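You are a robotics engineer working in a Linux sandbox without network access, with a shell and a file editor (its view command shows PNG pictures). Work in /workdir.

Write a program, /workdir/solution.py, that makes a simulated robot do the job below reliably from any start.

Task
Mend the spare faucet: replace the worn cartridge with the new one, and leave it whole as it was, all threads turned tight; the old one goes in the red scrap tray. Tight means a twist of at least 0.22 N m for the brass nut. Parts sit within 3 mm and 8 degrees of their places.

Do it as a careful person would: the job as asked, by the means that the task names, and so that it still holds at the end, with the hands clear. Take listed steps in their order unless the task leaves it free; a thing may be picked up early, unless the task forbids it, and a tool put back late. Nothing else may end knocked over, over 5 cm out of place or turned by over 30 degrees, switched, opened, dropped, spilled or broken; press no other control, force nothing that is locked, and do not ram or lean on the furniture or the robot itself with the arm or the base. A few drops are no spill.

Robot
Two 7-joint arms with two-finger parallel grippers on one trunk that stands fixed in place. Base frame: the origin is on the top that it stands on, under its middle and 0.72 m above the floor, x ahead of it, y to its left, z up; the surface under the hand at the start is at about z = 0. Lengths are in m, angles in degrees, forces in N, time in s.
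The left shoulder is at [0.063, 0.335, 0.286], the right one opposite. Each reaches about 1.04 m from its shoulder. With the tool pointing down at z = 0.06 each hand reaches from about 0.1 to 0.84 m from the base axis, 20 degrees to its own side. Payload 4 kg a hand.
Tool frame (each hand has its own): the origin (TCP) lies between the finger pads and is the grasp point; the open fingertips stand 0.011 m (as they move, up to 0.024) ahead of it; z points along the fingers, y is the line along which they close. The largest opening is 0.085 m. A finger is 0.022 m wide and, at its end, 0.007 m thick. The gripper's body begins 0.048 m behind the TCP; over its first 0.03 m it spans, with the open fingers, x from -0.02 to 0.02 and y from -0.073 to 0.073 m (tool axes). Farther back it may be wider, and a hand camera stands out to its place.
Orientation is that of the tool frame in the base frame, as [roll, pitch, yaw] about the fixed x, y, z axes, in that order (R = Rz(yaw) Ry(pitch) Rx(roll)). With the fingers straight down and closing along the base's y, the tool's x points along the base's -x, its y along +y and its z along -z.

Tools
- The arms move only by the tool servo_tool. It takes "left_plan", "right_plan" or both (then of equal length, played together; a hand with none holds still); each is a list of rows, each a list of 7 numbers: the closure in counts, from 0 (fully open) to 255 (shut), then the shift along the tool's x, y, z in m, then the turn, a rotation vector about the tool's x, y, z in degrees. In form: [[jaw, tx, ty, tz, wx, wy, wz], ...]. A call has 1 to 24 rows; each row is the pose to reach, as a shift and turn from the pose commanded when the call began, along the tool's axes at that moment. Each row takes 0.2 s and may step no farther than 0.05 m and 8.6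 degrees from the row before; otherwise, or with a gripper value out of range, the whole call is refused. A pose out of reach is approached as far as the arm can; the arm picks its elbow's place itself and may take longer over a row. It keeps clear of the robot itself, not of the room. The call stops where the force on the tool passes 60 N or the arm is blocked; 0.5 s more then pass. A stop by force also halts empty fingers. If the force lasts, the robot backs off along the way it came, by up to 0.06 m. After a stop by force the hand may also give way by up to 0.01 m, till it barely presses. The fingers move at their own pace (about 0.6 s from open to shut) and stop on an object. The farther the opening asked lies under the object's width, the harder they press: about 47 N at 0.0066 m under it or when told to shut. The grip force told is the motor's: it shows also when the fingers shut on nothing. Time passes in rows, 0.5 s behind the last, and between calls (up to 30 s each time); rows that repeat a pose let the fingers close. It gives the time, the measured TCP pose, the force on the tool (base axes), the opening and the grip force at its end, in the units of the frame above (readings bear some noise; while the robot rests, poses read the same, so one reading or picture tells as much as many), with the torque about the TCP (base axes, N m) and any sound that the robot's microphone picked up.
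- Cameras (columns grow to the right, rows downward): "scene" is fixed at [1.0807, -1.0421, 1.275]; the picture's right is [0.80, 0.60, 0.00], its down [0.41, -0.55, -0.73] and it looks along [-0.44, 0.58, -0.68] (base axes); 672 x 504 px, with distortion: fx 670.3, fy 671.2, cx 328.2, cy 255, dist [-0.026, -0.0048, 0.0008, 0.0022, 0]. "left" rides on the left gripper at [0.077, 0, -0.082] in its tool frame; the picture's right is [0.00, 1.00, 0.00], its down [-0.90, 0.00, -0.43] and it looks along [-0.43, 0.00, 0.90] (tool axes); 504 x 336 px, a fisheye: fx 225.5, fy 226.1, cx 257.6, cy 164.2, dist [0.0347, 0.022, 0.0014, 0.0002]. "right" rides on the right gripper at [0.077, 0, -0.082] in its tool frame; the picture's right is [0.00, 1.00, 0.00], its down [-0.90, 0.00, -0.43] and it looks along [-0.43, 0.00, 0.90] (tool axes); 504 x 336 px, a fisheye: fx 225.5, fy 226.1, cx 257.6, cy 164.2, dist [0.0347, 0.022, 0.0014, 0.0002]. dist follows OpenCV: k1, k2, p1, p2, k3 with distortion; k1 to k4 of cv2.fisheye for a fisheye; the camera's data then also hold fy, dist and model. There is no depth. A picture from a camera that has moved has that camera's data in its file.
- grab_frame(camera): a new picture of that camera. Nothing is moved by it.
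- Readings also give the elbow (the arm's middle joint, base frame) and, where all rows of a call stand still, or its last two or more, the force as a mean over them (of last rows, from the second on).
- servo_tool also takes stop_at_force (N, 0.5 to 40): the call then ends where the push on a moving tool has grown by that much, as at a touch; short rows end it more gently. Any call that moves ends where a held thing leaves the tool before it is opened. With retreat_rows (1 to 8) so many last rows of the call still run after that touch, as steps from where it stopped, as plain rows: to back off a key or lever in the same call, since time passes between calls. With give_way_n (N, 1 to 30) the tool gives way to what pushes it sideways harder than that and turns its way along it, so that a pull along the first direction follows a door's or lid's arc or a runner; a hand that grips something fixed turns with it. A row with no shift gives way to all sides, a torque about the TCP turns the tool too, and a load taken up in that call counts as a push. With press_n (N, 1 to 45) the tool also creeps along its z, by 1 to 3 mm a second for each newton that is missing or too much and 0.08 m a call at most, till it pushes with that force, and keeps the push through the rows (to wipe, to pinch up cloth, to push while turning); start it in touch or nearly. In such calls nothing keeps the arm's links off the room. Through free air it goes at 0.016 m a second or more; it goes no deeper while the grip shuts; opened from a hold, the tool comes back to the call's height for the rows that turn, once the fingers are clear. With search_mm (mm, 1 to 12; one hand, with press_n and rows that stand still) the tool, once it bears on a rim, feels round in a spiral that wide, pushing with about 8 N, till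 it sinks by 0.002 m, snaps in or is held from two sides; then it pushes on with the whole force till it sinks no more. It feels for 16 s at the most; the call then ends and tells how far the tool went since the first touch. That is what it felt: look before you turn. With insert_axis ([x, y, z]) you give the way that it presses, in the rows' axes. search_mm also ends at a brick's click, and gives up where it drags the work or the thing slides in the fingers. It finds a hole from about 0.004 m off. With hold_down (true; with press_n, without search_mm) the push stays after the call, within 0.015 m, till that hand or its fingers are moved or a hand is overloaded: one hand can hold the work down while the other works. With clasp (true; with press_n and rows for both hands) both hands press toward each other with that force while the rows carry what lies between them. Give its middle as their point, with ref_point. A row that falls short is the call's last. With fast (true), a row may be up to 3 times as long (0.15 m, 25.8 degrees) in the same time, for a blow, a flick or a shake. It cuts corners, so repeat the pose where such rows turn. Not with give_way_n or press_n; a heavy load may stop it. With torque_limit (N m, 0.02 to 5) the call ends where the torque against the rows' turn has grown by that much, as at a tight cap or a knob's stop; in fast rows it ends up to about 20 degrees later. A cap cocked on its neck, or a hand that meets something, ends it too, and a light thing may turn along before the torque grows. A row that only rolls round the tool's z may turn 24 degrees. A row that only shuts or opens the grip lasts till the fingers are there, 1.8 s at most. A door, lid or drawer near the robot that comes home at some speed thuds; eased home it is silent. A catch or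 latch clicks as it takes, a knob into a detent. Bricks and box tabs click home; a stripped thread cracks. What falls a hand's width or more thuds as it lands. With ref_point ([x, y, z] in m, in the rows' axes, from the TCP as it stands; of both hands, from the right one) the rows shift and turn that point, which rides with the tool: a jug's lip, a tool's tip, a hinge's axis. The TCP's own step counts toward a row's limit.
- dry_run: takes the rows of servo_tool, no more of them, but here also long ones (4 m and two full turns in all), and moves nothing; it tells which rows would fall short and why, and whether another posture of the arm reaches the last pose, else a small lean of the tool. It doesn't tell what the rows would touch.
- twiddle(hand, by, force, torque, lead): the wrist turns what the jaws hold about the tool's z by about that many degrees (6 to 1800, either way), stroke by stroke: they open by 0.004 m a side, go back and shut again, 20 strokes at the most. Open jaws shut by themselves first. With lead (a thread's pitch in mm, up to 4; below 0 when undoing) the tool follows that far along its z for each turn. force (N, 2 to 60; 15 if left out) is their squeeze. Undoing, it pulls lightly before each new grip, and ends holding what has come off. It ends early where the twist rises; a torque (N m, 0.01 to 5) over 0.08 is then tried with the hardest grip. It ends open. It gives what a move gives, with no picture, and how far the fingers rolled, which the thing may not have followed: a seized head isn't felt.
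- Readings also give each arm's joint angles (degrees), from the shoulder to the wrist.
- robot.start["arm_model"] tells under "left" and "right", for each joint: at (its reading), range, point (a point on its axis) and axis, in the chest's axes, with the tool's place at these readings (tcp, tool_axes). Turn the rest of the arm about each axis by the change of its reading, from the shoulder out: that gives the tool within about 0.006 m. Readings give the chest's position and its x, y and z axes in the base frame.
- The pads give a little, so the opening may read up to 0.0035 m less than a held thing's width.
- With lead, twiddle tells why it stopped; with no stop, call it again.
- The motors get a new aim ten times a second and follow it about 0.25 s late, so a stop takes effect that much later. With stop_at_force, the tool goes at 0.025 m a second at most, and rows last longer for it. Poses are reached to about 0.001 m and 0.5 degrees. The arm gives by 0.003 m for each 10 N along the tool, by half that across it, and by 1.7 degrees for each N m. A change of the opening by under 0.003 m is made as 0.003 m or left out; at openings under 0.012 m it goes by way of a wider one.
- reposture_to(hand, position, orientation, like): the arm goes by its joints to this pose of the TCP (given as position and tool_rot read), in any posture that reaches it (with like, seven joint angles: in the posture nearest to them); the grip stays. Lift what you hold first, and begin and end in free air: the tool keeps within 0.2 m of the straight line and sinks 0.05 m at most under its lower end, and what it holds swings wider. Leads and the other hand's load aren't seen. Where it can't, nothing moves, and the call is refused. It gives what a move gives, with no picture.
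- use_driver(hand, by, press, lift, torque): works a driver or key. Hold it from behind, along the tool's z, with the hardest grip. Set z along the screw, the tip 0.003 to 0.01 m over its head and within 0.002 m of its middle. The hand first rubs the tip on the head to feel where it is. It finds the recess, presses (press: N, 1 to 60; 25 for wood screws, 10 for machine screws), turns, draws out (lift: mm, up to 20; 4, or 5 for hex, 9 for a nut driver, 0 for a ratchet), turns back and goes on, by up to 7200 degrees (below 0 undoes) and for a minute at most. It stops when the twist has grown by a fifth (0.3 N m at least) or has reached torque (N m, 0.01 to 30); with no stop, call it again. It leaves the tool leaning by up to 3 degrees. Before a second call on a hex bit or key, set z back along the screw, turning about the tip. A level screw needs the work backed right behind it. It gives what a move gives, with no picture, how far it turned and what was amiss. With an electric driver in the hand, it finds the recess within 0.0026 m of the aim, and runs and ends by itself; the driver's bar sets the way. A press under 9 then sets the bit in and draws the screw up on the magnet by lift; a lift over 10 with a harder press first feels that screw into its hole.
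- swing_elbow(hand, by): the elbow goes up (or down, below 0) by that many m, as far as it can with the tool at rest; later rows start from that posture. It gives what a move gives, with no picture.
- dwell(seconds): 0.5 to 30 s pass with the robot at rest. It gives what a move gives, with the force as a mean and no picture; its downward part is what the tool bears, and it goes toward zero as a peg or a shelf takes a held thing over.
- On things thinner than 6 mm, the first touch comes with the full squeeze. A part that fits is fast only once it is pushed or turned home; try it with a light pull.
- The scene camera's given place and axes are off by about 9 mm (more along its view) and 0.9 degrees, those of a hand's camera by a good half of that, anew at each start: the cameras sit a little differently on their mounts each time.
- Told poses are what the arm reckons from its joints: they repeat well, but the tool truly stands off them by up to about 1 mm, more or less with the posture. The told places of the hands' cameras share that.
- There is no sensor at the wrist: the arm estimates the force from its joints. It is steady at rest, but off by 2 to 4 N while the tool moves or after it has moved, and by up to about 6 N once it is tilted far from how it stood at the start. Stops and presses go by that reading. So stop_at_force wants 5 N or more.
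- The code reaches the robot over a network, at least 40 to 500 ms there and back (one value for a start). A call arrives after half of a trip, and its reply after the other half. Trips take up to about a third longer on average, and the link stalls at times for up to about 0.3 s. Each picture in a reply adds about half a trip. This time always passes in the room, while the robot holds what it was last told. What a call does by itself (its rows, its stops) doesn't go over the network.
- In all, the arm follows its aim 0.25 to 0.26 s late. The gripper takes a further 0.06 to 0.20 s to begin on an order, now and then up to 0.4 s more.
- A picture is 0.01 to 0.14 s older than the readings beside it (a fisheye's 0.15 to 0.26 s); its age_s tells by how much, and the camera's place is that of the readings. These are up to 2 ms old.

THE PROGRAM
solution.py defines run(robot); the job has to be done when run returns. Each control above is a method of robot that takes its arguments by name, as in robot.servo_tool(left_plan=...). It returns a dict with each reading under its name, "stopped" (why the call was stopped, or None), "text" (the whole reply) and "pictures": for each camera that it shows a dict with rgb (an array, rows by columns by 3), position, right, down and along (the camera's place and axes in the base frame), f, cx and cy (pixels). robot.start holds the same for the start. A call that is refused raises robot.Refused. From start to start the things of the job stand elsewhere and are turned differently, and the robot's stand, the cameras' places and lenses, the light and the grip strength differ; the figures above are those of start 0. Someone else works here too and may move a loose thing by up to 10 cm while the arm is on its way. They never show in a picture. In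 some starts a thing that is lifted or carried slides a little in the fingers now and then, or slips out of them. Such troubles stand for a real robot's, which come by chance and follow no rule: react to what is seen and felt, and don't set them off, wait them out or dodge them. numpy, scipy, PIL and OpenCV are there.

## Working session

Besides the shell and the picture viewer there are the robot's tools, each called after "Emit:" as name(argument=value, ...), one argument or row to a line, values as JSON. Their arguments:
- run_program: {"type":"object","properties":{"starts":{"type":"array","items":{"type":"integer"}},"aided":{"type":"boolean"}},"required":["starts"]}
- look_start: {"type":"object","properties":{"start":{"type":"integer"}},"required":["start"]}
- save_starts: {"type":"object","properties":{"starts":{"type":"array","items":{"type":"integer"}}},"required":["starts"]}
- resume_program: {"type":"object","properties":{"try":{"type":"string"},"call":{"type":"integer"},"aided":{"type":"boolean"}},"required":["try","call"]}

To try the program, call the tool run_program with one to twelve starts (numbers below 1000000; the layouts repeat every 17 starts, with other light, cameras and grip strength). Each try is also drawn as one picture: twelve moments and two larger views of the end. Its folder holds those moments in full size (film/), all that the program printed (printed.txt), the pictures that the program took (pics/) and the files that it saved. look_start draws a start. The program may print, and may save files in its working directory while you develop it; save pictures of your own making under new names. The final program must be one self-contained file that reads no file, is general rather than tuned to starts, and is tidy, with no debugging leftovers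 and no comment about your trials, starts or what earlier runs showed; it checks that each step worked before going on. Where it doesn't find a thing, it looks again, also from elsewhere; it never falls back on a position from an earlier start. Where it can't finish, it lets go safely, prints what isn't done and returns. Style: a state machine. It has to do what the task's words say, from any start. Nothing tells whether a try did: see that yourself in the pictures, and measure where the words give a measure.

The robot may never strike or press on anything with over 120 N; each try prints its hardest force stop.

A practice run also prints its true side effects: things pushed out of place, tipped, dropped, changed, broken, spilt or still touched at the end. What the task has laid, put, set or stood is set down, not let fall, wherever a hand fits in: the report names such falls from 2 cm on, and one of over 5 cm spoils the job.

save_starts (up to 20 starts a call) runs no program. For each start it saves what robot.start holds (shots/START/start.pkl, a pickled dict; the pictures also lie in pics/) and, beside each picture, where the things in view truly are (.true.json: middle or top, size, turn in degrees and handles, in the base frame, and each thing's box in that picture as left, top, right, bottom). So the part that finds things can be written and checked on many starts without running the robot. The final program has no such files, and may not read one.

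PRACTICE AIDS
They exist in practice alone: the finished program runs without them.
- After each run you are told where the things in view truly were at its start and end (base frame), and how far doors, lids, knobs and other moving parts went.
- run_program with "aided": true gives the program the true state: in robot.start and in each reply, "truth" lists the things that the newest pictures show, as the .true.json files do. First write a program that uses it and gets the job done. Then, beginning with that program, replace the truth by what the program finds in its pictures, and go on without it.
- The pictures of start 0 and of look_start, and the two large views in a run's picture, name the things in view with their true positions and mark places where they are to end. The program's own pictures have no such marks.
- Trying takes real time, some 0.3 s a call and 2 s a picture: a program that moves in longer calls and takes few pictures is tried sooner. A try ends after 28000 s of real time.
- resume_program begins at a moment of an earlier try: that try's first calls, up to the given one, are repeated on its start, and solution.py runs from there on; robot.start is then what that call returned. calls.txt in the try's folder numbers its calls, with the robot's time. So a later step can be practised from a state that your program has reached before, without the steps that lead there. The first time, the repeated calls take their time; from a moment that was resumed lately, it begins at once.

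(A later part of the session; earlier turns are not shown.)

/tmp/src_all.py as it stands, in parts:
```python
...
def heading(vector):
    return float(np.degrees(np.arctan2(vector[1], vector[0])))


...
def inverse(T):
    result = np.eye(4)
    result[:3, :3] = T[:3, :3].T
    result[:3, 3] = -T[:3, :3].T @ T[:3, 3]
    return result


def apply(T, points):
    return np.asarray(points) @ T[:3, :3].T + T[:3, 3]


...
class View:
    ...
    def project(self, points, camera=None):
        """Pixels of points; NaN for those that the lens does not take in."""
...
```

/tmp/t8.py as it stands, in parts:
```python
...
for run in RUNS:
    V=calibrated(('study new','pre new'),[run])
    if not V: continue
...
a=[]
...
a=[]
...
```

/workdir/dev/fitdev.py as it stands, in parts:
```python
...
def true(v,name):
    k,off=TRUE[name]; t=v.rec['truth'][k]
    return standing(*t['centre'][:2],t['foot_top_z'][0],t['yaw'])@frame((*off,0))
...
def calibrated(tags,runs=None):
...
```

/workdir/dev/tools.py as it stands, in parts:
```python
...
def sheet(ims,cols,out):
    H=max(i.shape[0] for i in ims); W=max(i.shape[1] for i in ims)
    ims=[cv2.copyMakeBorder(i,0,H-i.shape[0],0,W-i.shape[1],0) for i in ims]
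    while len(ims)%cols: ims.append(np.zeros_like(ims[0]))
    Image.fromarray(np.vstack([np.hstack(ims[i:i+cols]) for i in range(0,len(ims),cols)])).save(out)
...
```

```bash
cd /workdir; cat dev/fitdev.py dev/vw.py dev/lay.py dev/tools.py; ls runs | tail -30; ls /tmp/*.py /tmp/*.pkl
```

```text
from vw import *
RUNS=sorted(glob.glob('/workdir/runs/029_start*')+glob.glob('/workdir/runs/032_start*'))
TRUE={'faucet':('spare faucet body',(0,0.04)),'handle':('chrome handle',(0,0.0355)),'dome':('chrome dome',(0,0)),'nut':('brass nut',(0,0)),
      'new cartridge':('new cartridge',(-0.001,0)),'worn cartridge':('worn cartridge',(-0.001,0)),'leaflet':('faucet leaflet',(0,0)),
      'red tray':('red scrap tray',(0,0)),'white tray':('white spares tray',(0,0))}
def true(v,name):
    k,off=TRUE[name]; t=v.rec['truth'][k]
    return standing(*t['centre'][:2],t['foot_top_z'][0],t['yaw'])@frame((*off,0))
def diff(A,B):
    d=inverse(A)@B; return np.r_[d[:3,3]*1000,turn_of(d)]
def fmt(x): return ' '.join('%5.1f'%a for a in x)
def draw(shape,v,pose,half=None,size=500,centre=None,label=''):
    t=Trace(shape,v,pose); P=t.pixels
    c=(P.min(0)+P.max(0))/2 if centre is None else v.project(apply(pose,centre)); half=half or (P.max(0)-P.min(0)).max()/2+8; sc=size/2/half
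    M=np.float32([[sc,0,size/2-sc*c[0]],[0,sc,size/2-sc*c[1]]]); im=cv2.warpAffine(np.ascontiguousarray(v.picture['rgb']),M,(size,size),flags=cv2.INTER_CUBIC)
    m,w=t.misses(1.0)
    for p,ww in zip(P,w):
        q=M@np.r_[p,1]; cv2.circle(im,tuple((q*16).astype(int)),20,(int(255*(1-ww)),int(255*ww),255*(ww<0.5).item()),-1,cv2.LINE_AA,4)
    cv2.putText(im,label,(3,12),0,0.45,(255,255,0),1); return im
BOARD=Solid(cuboid((-0.08,0.08),(-0.14,0.06),(0,BOARD_TOP)),'wood',0.006)
def lifted(shape,z): return [Solid(s.corners+(0,0,z),s.colour,shows=s.shows) for s in shape]
def calibrated(tags,runs=None):
    out=[]
    for run in runs or RUNS:
        f='/tmp/mount_%s.pkl'%run[-3:]
        if not os.path.exists(f):
            V=views(run+'/recs.pkl',('study faucet',))[:4]; M=np.eye(4)
            fit([BOARD],V,true(V[0],'faucet'),(0.01,0.01,0,0,0,5),(8,6,4,3,2,1.5,1,1,0.8,0.8),M); pickle.dump(M,open(f,'wb'))
        M=pickle.load(open(f,'rb'))
        for v in views(run+'/recs.pkl',tags):
            v.camera=v.told@M; v.run=run[-3:]; v.tag=v.rec['tag']; rd=v.rec['reading']; s=v.rec['camera']
            v.tool=frame(rd[s+'_position']); v.tool[:3,:3]=Rotation.from_euler('xyz',rd[s+'_tool_rot'],degrees=True).as_matrix(); out.append(v)
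    return out
def strength(shape,v,pose):
    t=Trace(shape,v,pose)
    if not len(t.points): return 0
    return t.lengths@t.profiles(np.zeros(1))[1][:,0]/(t.lengths.sum()+10)
def tune(p,keys,score,steps=(0.002,0.001,0.0005,0.00025),rounds=2):
    p=dict(p); best=score(p)
    for st in steps:
        for _ in range(rounds):
            for ks in keys:
                ks=ks.split('+')
                for sg in(1,-1):
                    while True:
                        q=dict(p)
                        for k in ks: q[k.lstrip('-')]+=sg*st*(1000 if k.endswith('a') else 1)*(-1 if k[0]=='-' else 1)
                        try: s=score(q)
                        except Exception as e: break
                        if s<=best: break
                        p,best=q,s
    print('%.3f'%best,{k:round(p[k],4) for k in p if any(k in [x.lstrip('-') for x in ks.split('+')] for ks in keys)}); return p
import sys; sys.path.insert(0,'/workdir/dev')
from tools import *
from lay import *
def views(path,tags,cams=None):
    out=[]; R=pickle.load(open(path,'rb')); cast={c:np.median([commonest_tint(r['picture']['rgb']) for r in R if r['camera']==c and r['tag']=='survey'],axis=0) for c in('left','right','scene')}
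    for r in R:
        if any(r['tag'].startswith(t) for t in tags):
            v=View(r['picture'],cast[r['camera']]); link=Link(FakeRobot({**layouts()[0][1],**r['reading']})); 
            for s in('left','right'):
                a=Arm(link,s); a.opening=min(WIDEST,a.width); S=a.spheres(a.joints)
                if s==r['camera']:
                    f='/tmp/mount_%s.pkl'%path.split('/')[-2][-3:]
                    if os.path.exists(f): v.camera=v.told@pickle.load(open(f,'rb'))
                    v.hide([apply(a.pose,c) for c in finger_corners(a.opening)]); v.camera=v.told
                else: v.hide(sphere_corners(S))
            v.rec=r; out.append(v)
    return out
if __name__=='__main__':
    ims=[]
    for p in sys.argv[1:]:
        for v in views(f'/workdir/runs/{p}/recs.pkl',('survey',))[3:7:]:
            m=v.maps; c=m['grey'][...,None]*(150,150,150)+m['wood'][...,None]*(0,160,0)+m['red'][...,None]*(255,0,0)+m['blue'][...,None]*(0,0,255)+m['brass'][...,None]*(255,255,0)
            c=c*(0.3+0.7*v.clear[...,None])
            ims+=[cv2.resize(np.vstack([(v.rgb*150).clip(0,255),c.clip(0,255)]).astype(np.uint8),(400,540))]
    sheet(ims,4,'/tmp/a.png')
import sys,glob,pickle,os
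sys.path.insert(0,'/workdir/dev')
def source():
    g={}
    src=''.join(open(f).read() for f in sorted(glob.glob('/workdir/dev/src/*.py')))
    open('/tmp/src_all.py','w').write(src)
    import types
    m=types.ModuleType('src_all'); sys.modules['src_all']=m
    exec(compile(src,'/tmp/src_all.py','exec'),m.__dict__); return m.__dict__
globals().update({k:v for k,v in source().items() if not k.startswith('__')})
def things_from(tr):
    th={}
    t=tr['faucet leaflet']; th['leaflet']=standing(*t['centre'][:2],0,t['yaw'])
    t=tr['new cartridge']; th['new cartridge']=C=standing(*t['centre'][:2],t['foot_top_z'][0],t['yaw'])
    t=tr['spare faucet body']; th['faucet']=F=standing(*t['centre'][:2],0,t['yaw'])@frame((0,0.04,0)); th['handle']=raised(F,0.156)
    t=tr.get('white spares tray'); th['white tray']=standing(*t['centre'][:2],0,t['yaw']) if t else raised(C,-0.004)
    t=tr['fct scrap']; th['red tray']=standing(*t['top'][:2],0,t['yaw'])
    return th
def layouts():
    f='/workdir/dev/layouts.pkl'
    if not os.path.exists(f):
        out={}
        for d in sorted(glob.glob('/workdir/runs/02[35]_start1*')):
            r=pickle.load(open(d+'/recs.pkl','rb')); out[int(d.split('start')[1])%17]=(r[-1]['truth'],r[0]['reading'])
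        pickle.dump(out,open(f,'wb'))
    return dict(sorted(pickle.load(open(f,'rb')).items()))
class FakeRobot:
    def __init__(s,start): s.start=start
def setup(n):
    tr,rd=layouts()[n]; link=Link(FakeRobot(rd)); arms=[Arm(link,s) for s in('left','right')]; room=Room(arms); room.things=things_from(tr)
    return link,arms,room
def put(arm,T):
    arm.link.reading[arm.side+'_joint angles']=arm.posture(T)*JOINT_SIGNS[arm.side]
    arm.link.reading[arm.side+'_position']=T[:3,3].copy(); arm.link.reading[arm.side+'_tool_rot']=Rotation.from_matrix(T[:3,:3]).as_euler('xyz',degrees=True)
import pickle,glob,json,numpy as np,cv2
from PIL import Image
from scipy.spatial.transform import Rotation
def cam(pic):
    T=np.eye(4); T[:3,:3]=np.c_[pic['right'],pic['down'],pic['along']]; T[:3,3]=pic['position']; return T
def proj(pic,P,T=None):
    T=cam(pic) if T is None else T
    c=(np.asarray(P,float)-T[:3,3])@T[:3,:3]; k=pic['dist']
    if pic['model']=='fisheye':
        r=np.hypot(c[...,0],c[...,1])+1e-12; th=np.arctan2(r,c[...,2]); t2=th*th
        s=th*(1+t2*(k[0]+t2*(k[1]+t2*(k[2]+t2*k[3]))))/r; x,y=c[...,0]*s,c[...,1]*s
    else:
        x,y=c[...,0]/c[...,2],c[...,1]/c[...,2]; r2=x*x+y*y; s=1+r2*(k[0]+r2*k[1])
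        x,y=x*s+2*k[2]*x*y+k[3]*(r2+2*x*x),y*s+k[2]*(r2+2*y*y)+2*k[3]*x*y
    return np.stack([pic['f']*x+pic['cx'],pic['fy']*y+pic['cy']],-1)
def canvas(pic,sc): return cv2.resize(np.ascontiguousarray(pic['rgb']),None,fx=sc,fy=sc,interpolation=cv2.INTER_CUBIC)
def px(uv,sc): return tuple(int(round((a+0.5)*sc-0.5)) for a in uv)
def spheres(im,pic,S,sc,col=(0,255,0)):
    for s in S:
        d=s[:3]-pic['position']; 
        if d@pic['along']<0.02: continue
        a=np.cross(d,[0.1,0.2,1]); a/=np.linalg.norm(a); b=np.cross(d,a); b/=np.linalg.norm(b)
        t=np.linspace(0,2*np.pi,24)[:,None]
        uv=proj(pic,s[:3]+s[3]*(np.cos(t)*a+np.sin(t)*b))
        cv2.polylines(im,[np.array([px(u,sc) for u in uv])],True,col,1)
def lines(im,pic,P,sc,col=(0,255,0)):
    P=np.array(P,float); Q=np.concatenate([np.linspace(a,b,12) for a,b in zip(P[:-1],P[1:])])
    cv2.polylines(im,[np.array([px(u,sc) for u in proj(pic,Q)])],False,col,1)
def sheet(ims,cols,out):
    H=max(i.shape[0] for i in ims); W=max(i.shape[1] for i in ims)
    ims=[cv2.copyMakeBorder(i,0,H-i.shape[0],0,W-i.shape[1],0) for i in ims]
    while len(ims)%cols: ims.append(np.zeros_like(ims[0]))
    Image.fromarray(np.vstack([np.hstack(ims[i:i+cols]) for i in range(0,len(ims),cols)])).save(out)
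def shot(s):
    d=pickle.load(open(f'/workdir/shots/{s}/start.pkl','rb')); tr={}
    for f in glob.glob(f'/workdir/shots/{s}/pics/*.true.json'):
        j=json.load(open(f))
        for t in (j if isinstance(j,list) else j['things']): tr[t['name']]=t
    return d,tr
023_start107
023_start108
024_start3
025_start109
025_start110
025_start111
025_start112
025_start113
025_start114
025_start115
025_start116
026_start119
027_start119
028_start119
028_start120
028_start123
029_start119
029_start120
029_start123
030_start119
031_start119
032_start136
032_start138
032_start139
032_start141
032_start142
032_start143
032_start144
032_start145
033_start138
/tmp/c.py
/tmp/f.py
/tmp/f2.py
/tmp/g.py
/tmp/l.py
/tmp/mount_119.pkl
/tmp/mount_120.pkl
/tmp/mount_123.pkl
/tmp/mount_136.pkl
/tmp/mount_138.pkl
/tmp/mount_139.pkl
/tmp/mount_141.pkl
/tmp/mount_142.pkl
/tmp/mount_143.pkl
/tmp/mount_144.pkl
/tmp/mount_145.pkl
/tmp/ov.py
/tmp/s.py
/tmp/servo_fit.py
/tmp/shapes.py
/tmp/src_all.py
/tmp/t.py
/tmp/t1.py
/tmp/t2.py
/tmp/t3.py
/tmp/t4.py
/tmp/t5.py
/tmp/t6.py
/tmp/t7.py
/tmp/t8.py
/tmp/v.py
/tmp/x.py
/tmp/z.py
```

View /workdir/start0/pics/000_scene.png

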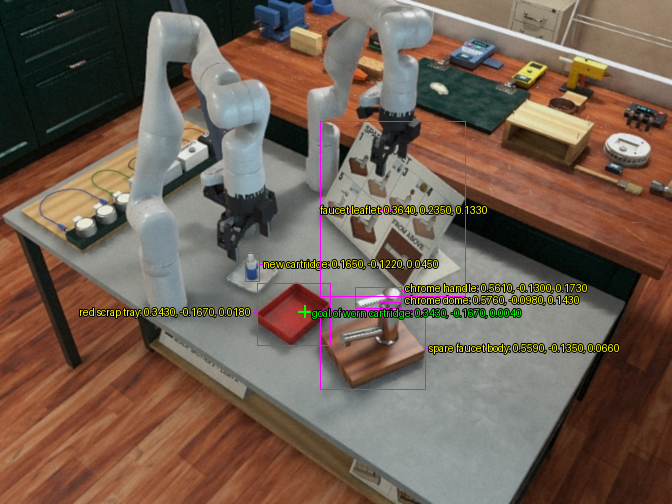

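```bash
cd /workdir; cat /tmp/t8.py; ls -lt /tmp/*.py | head -5; cat $(ls -t /tmp/t*.py | head -1); cat > /tmp/k1.py <<'E'
import sys; sys.path.insert(0,'/workdir/dev')
from fitdev import *
V=calibrated(('study new','pre new'))
ims=[]
for v in V[:24]:
    T=true(v,'new cartridge'); c=v.project(apply(T,[0,0,0.035])); half=55; size=250; sc=size/2/half
    M=np.float32([[sc,0,size/2-sc*c[0]],[0,sc,size/2-sc*c[1]]]); im=cv2.warpAffine(np.ascontiguousarray(v.picture['rgb']),M,(size,size),flags=cv2.INTER_CUBIC)
    e=apply(inverse(T),v.camera[:3,3])
    cv2.putText(im,'%s az%.0f el%.0f d%.0f'%(v.run,heading(e),np.degrees(np.arctan2(e[2]-0.02,np.hypot(*e[:2]))),np.linalg.norm(e)*1000),(3,12),0,0.42,(255,255,0),1); ims.append(im)
sheet(ims,6,'/tmp/a.png')
E
python3 /tmp/k1.py
```

```text
import sys; sys.path.insert(0,'/workdir/dev')
from fitdev import *
whole=SHAPES['faucet']+lifted(SHAPES['handle'],0.156)+[Solid(s.corners+(0,0,0.132),shows=False) for s in SHAPES['dome']]
for run in RUNS:
    V=views(run+'/recs.pkl',('study faucet',))[:4]
    P=fit(whole[:1],V,true(V[0],'faucet'),(0.01,0.01,0,0,0,5),FROM_AFAR,True)
    P=fit(whole,V,P,(0.01,0.01,0,0,0,5),FROM_NEAR,True); pickle.dump(inverse(V[0].told)@V[0].camera,open('/tmp/mount_%s.pkl'%run[-3:],'wb'))
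print(list(pickle.load(open('/workdir/runs/023_start100/recs.pkl','rb'))[-1].keys()),[r['tag'] for r in pickle.load(open('/workdir/runs/023_start100/recs.pkl','rb'))])
def key_yaw(views,pose):
    yaws=np.arange(0,360,2.0); score=np.zeros(len(yaws))
    for view in views:
        def blue(radius,offset):
            points=pose[:3,3]+np.array([circle(radius,z,len(yaws),offset) for z in (0.022,0.026,0.03)])
            return sample(view.maps['blue'],view.project(points)).mean(axis=0)
        facing=circle(1,0,len(yaws))@direction(heading(view.camera[:3,3]-pose[:3,3]))
        score+=(facing>0.3)*np.maximum((blue(0.0175,-20)+blue(0.0175,20))/2-blue(0.0193,0),0)
    k=score.argmax(); other=score[np.abs(wrap(yaws-yaws[k]))>25].max()
    return yaws[k],score[k],other
for run in RUNS:
    V=calibrated(('study new','pre new'),[run])
    if not V: continue
    T=true(V[0],'new cartridge'); P=fit(SHAPES['new cartridge'][:2],V,T,(0.003,0.003,0.002,0,0,0))
    y,sc,o=key_yaw(V,P); Q=fit(SHAPES['new cartridge'],V,standing(*P[:3,3],y),(0.001,0.001,0.002,0,0,5))
    print(run[-3:],len(V),'key %.0f score %.2f other %.2f'%(wrap(y-yaw_of(T)),sc,o),fmt(diff(T,Q)),['%.2f/%.2f/%.0f'%(agreement(SHAPES['new cartridge'],v,Q),agreement(SHAPES['new cartridge'][:2],v,Q),wrap(yaw_of(v.tool)-yaw_of(T))) for v in V])
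a=[]
for v in calibrated(('prehold','pre handle','pre dome','pre nut','pre worn','fit')):
    F=true(v,'faucet')
    if flat_distance(F[:3,3],v.tool[:3,3])<0.02:
        P=fit(SHAPES['faucet'],[v],F,(0.003,0.003,0,0,0,2)); off=max(agreement(SHAPES['faucet'],v,fit(SHAPES['faucet'],[v],F@standing(*d),(0.003,0.003,0,0,0,2))) for d in((0.02,0),(0,0.02),(0,-0.03)))
        a.append((agreement(SHAPES['faucet'],v,P),off))
print('faucet',np.percentile(a,(0,5,50,95,100),axis=0).round(2).T)
a=[]
for v in calibrated(('held worn cartridge before','parked worn')):
    F=true(v,'red tray'); P=fit(SHAPES['red tray'],[v],F,(0.005,0.005,0,0,0,4),FROM_AFAR); a.append((*diff(F,P)[[0,1,5]],agreement(SHAPES['red tray'],v,P)))
print(np.round(a,1).T)
-rw-r--r-- 1 agent agent 40806 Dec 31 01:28 /tmp/src_all.py
-rw-r--r-- 1 agent agent  2524 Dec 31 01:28 /tmp/t8.py
-rw-r--r-- 1 agent agent  2362 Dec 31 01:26 /tmp/t7.py
-rw-r--r-- 1 agent agent  1815 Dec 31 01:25 /tmp/t6.py
-rw-r--r-- 1 agent agent  1452 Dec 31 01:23 /tmp/t5.py
import sys; sys.path.insert(0,'/workdir/dev')
from fitdev import *
whole=SHAPES['faucet']+lifted(SHAPES['handle'],0.156)+[Solid(s.corners+(0,0,0.132),shows=False) for s in SHAPES['dome']]
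for run in RUNS:
    V=views(run+'/recs.pkl',('study faucet',))[:4]
    P=fit(whole[:1],V,true(V[0],'faucet'),(0.01,0.01,0,0,0,5),FROM_AFAR,True)
    P=fit(whole,V,P,(0.01,0.01,0,0,0,5),FROM_NEAR,True); pickle.dump(inverse(V[0].told)@V[0].camera,open('/tmp/mount_%s.pkl'%run[-3:],'wb'))
print(list(pickle.load(open('/workdir/runs/023_start100/recs.pkl','rb'))[-1].keys()),[r['tag'] for r in pickle.load(open('/workdir/runs/023_start100/recs.pkl','rb'))])
def key_yaw(views,pose):
    yaws=np.arange(0,360,2.0); score=np.zeros(len(yaws))
    for view in views:
        def blue(radius,offset):
            points=pose[:3,3]+np.array([circle(radius,z,len(yaws),offset) for z in (0.022,0.026,0.03)])
            return sample(view.maps['blue'],view.project(points)).mean(axis=0)
        facing=circle(1,0,len(yaws))@direction(heading(view.camera[:3,3]-pose[:3,3]))
        score+=(facing>0.3)*np.maximum((blue(0.0175,-20)+blue(0.0175,20))/2-blue(0.0193,0),0)
    k=score.argmax(); other=score[np.abs(wrap(yaws-yaws[k]))>25].max()
    return yaws[k],score[k],other
for run in RUNS:
    V=calibrated(('study new','pre new'),[run])
    if not V: continue
    T=true(V[0],'new cartridge'); P=fit(SHAPES['new cartridge'][:2],V,T,(0.003,0.003,0.002,0,0,0))
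    y,sc,o=key_yaw(V,P); Q=fit(SHAPES['new cartridge'],V,standing(*P[:3,3],y),(0.001,0.001,0.002,0,0,5))
    print(run[-3:],len(V),'key %.0f score %.2f other %.2f'%(wrap(y-yaw_of(T)),sc,o),fmt(diff(T,Q)),['%.2f/%.2f/%.0f'%(agreement(SHAPES['new cartridge'],v,Q),agreement(SHAPES['new cartridge'][:2],v,Q),wrap(yaw_of(v.tool)-yaw_of(T))) for v in V])
a=[]
for v in calibrated(('prehold','pre handle','pre dome','pre nut','pre worn','fit')):
    F=true(v,'faucet')
    if flat_distance(F[:3,3],v.tool[:3,3])<0.02:
        P=fit(SHAPES['faucet'],[v],F,(0.003,0.003,0,0,0,2)); off=max(agreement(SHAPES['faucet'],v,fit(SHAPES['faucet'],[v],F@standing(*d),(0.003,0.003,0,0,0,2))) for d in((0.02,0),(0,0.02),(0,-0.03)))
        a.append((agreement(SHAPES['faucet'],v,P),off))
print('faucet',np.percentile(a,(0,5,50,95,100),axis=0).round(2).T)
a=[]
for v in calibrated(('held worn cartridge before','parked worn')):
    F=true(v,'red tray'); P=fit(SHAPES['red tray'],[v],F,(0.005,0.005,0,0,0,4),FROM_AFAR); a.append((*diff(F,P)[[0,1,5]],agreement(SHAPES['red tray'],v,P)))
print(np.round(a,1).T)
```

View /tmp/a.png

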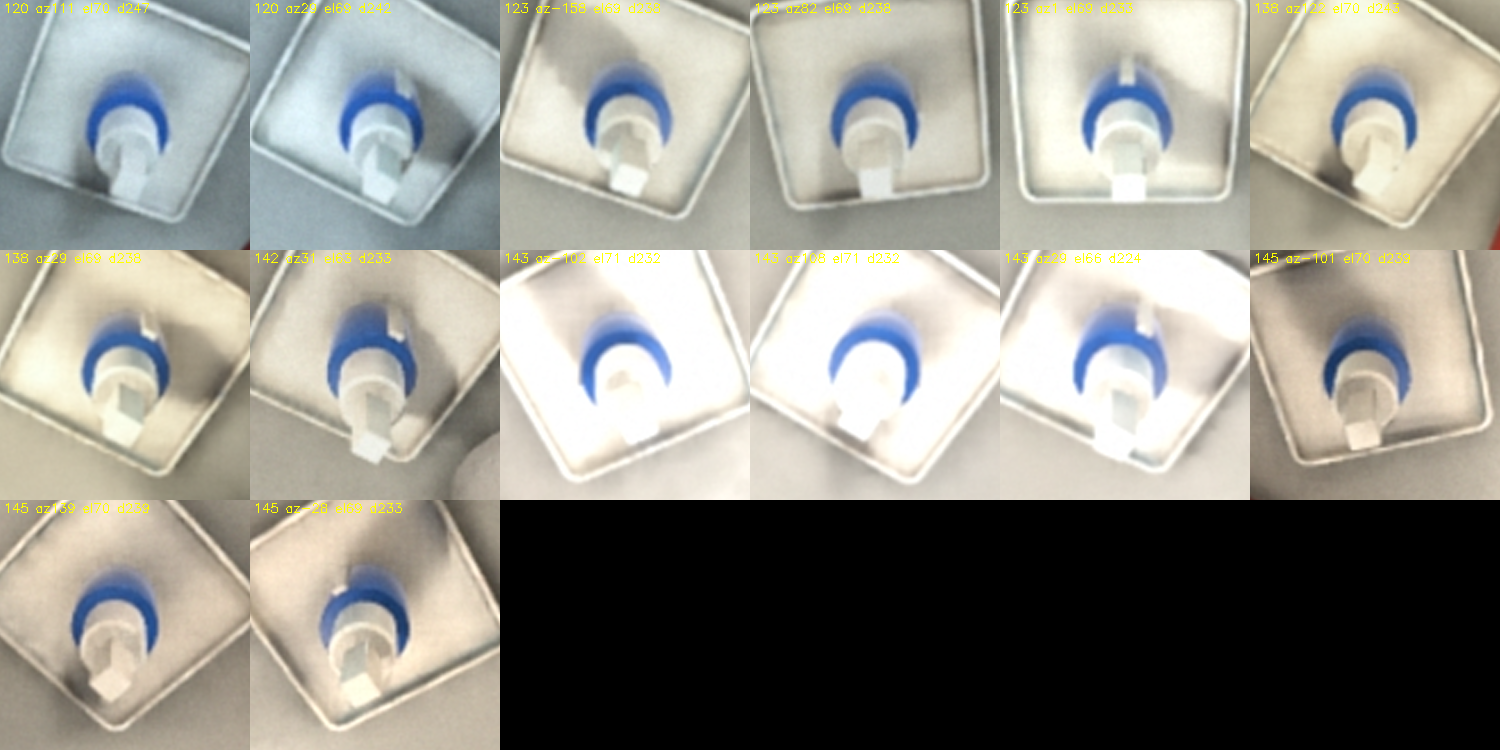

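```bash
cd /workdir; grep -l best_match /tmp/*.py | grep -v src_all | xargs ls -lt | head -3; cat $(grep -l best_match /tmp/*.py | grep -v src_all | xargs ls -t | head -1); cat /tmp/t7.py; ls runs/032_start138; sed -n 1,60p runs/032_start138/printed.txt
```

```text
total 76
drwxr-xr-x 58 agent agent  4096 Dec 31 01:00 runs
drwxr-xr-x  2 agent agent  4096 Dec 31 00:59 __pycache__
import sys; sys.path.insert(0,'/workdir/dev')
from fitdev import *
import src_all
B=[BOARD,Solid(turned((0.0185,0.1829),(0.0185,0.183)))]+[Solid(s.corners,shows=False) for s in SHAPES['faucet'][1:]+lifted(SHAPES['handle'][::2],0.156)]
HV=[]
for run in RUNS:
    V=views(run+'/recs.pkl',('study faucet',))[:4]
    P=fit(B[:1],V,true(V[0],'faucet'),(0.01,0.01,0,0,0,5),FROM_AFAR,True)
    P=fit(B,V,P,(0.01,0.01,0,0,0,5),FROM_NEAR+(0.8,),True); pickle.dump(inverse(V[0].told)@V[0].camera,open('/tmp/mount_%s.pkl'%run[-3:],'wb'))
    for v in V[::2]: v.P=raised(P,0.156); HV.append(v)
src_all.FAIR_SLOPE=0.1
def sel(name,step=2):
    out=[v for v in calibrated(('parked '+name,'pre '+name,'held '+name,'study '+name)) if TRUE[name][0] in v.rec['fresh'] and ('held' in v.tag or true(v,name)[2,3]<0.02) and v.rec['reading'][v.rec['camera']+'_grip_width']>0.02][::step]
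    for v in out:
        T=true(v,name); Q=fit(SHAPES[name],[v],T,(0.002,0.002,0,0,0,2)); d=(Q-T)[:3,3]; y=v.tool[:3,1]
        v.P=frame(-(d-y*(d@y))*0.7)@Q
    return out
def handle(p): return [Solid(turned((0.021,0),(0.021,p['hz']-0.0045)),shows=False),hole(p['hr'],p['hz']),Solid(np.r_[cuboid((-p['lw'],p['lw']),(-0.018,),(p['l0']-p['lt'],p['l0'])),cuboid((-p['lw'],p['lw']),(-p['ll'],),(p['l1']-p['lt'],p['l1']))])]
def dome(p): return [Solid(turned((0.025,0),(0.025,0.012)),shows=False),Solid(turned((p['r1'],p['z1']),(p['r2'],p['z2']),(0.015,p['z3']))),hole(p['i'],p['z3'])]
def cart(p): return [Solid(turned((p['r'],0),(p['r'],p['z']))),Solid(turned((p['n'],p['z']),(p['n'],p['nz']))),Solid(cuboid((-p['s'],p['s']),(-p['s'],p['s']),(p['nz'],p['t']))),Solid(cuboid((0.016,p['k']),(-p['kw'],p['kw']),(0.002,p['k1'])))]
def nut(p): return [Solid(turned((p['r'],0),(p['r'],0.01)),'brass'),Solid(np.r_[circle(p['h'],0.01,6,30),circle(p['h'],p['t'],6,30)],'brass'),hole(p['i'],p['t'])]
for mk,p,W in ((handle,dict(hr=0.0185,hz=0.027,lw=0.009,l0=0.0255,l1=0.032,lt=0.006,ll=0.0905),sel('handle')+HV),
    (dome,dict(r1=0.0238,z1=0.017,r2=0.022,z2=0.0198,z3=0.0225,i=0.0115),sel('dome')),
    (cart,dict(r=0.0175,z=0.038,n=0.012,nz=0.059,s=0.005,t=0.082,k=0.0195,kw=0.003,k1=0.032),sel('new cartridge',1)),
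    (nut,dict(r=0.0203,h=0.0205,t=0.022,i=0.013),sel('nut'))):
    def sc(p):
        S=mk(p); return np.mean([strength(S,v,v.P) for v in W])
    tune(p,list(p),sc,(0.001,0.0005,0.00025),1)
calls.txt
film
film.png
pics
printed.txt
recs.pkl
solution.py
worker right
hold a 60 tilt 54 gap 0.021 touch 0.0493 -> 0.0489 F [-2. 10. 39.]
pull handle 24:0.0/-25 26:18.9/-3 pop 
   SLID handle before set [ 0.4 -0.4  6. ] w 0.042 t 144.9 True
pull dome 6:4.4/-1 8:13.7/0 None 
unscrew 9 0.0/-14 0.0/-10 0.0/-14 4.1/-2
pull worn cartridge 20:11.9/-15 22:24.8/-13 None 
   SLID worn cartridge lifted [-1.3  0.5  5.9] w 0.0241 t 346.8 True
   SLID worn cartridge before set [-0.8  0.7  5.6] w 0.0235 t 362.6 True
  set worn cartridge dz 0.0053
  skip look new cartridge 60
fit new cartridge lean 0 az 30 touch 29.5 14.2/12 0.2/26 0.1/34
screw 8 touch 4.9 0.8 az 119 M [-0.59, -0.47, 0.01]
fit dome lean 0 az 90 touch 1.6 1.3/15 -0.4/24snap -2.8/34
fit handle lean 0 az -110 touch 10.6 0.7/15 0.6/26
handle press 0.2073 -> 0.2061 snap
DONE t 632.0cat: runs: Is a directory
```

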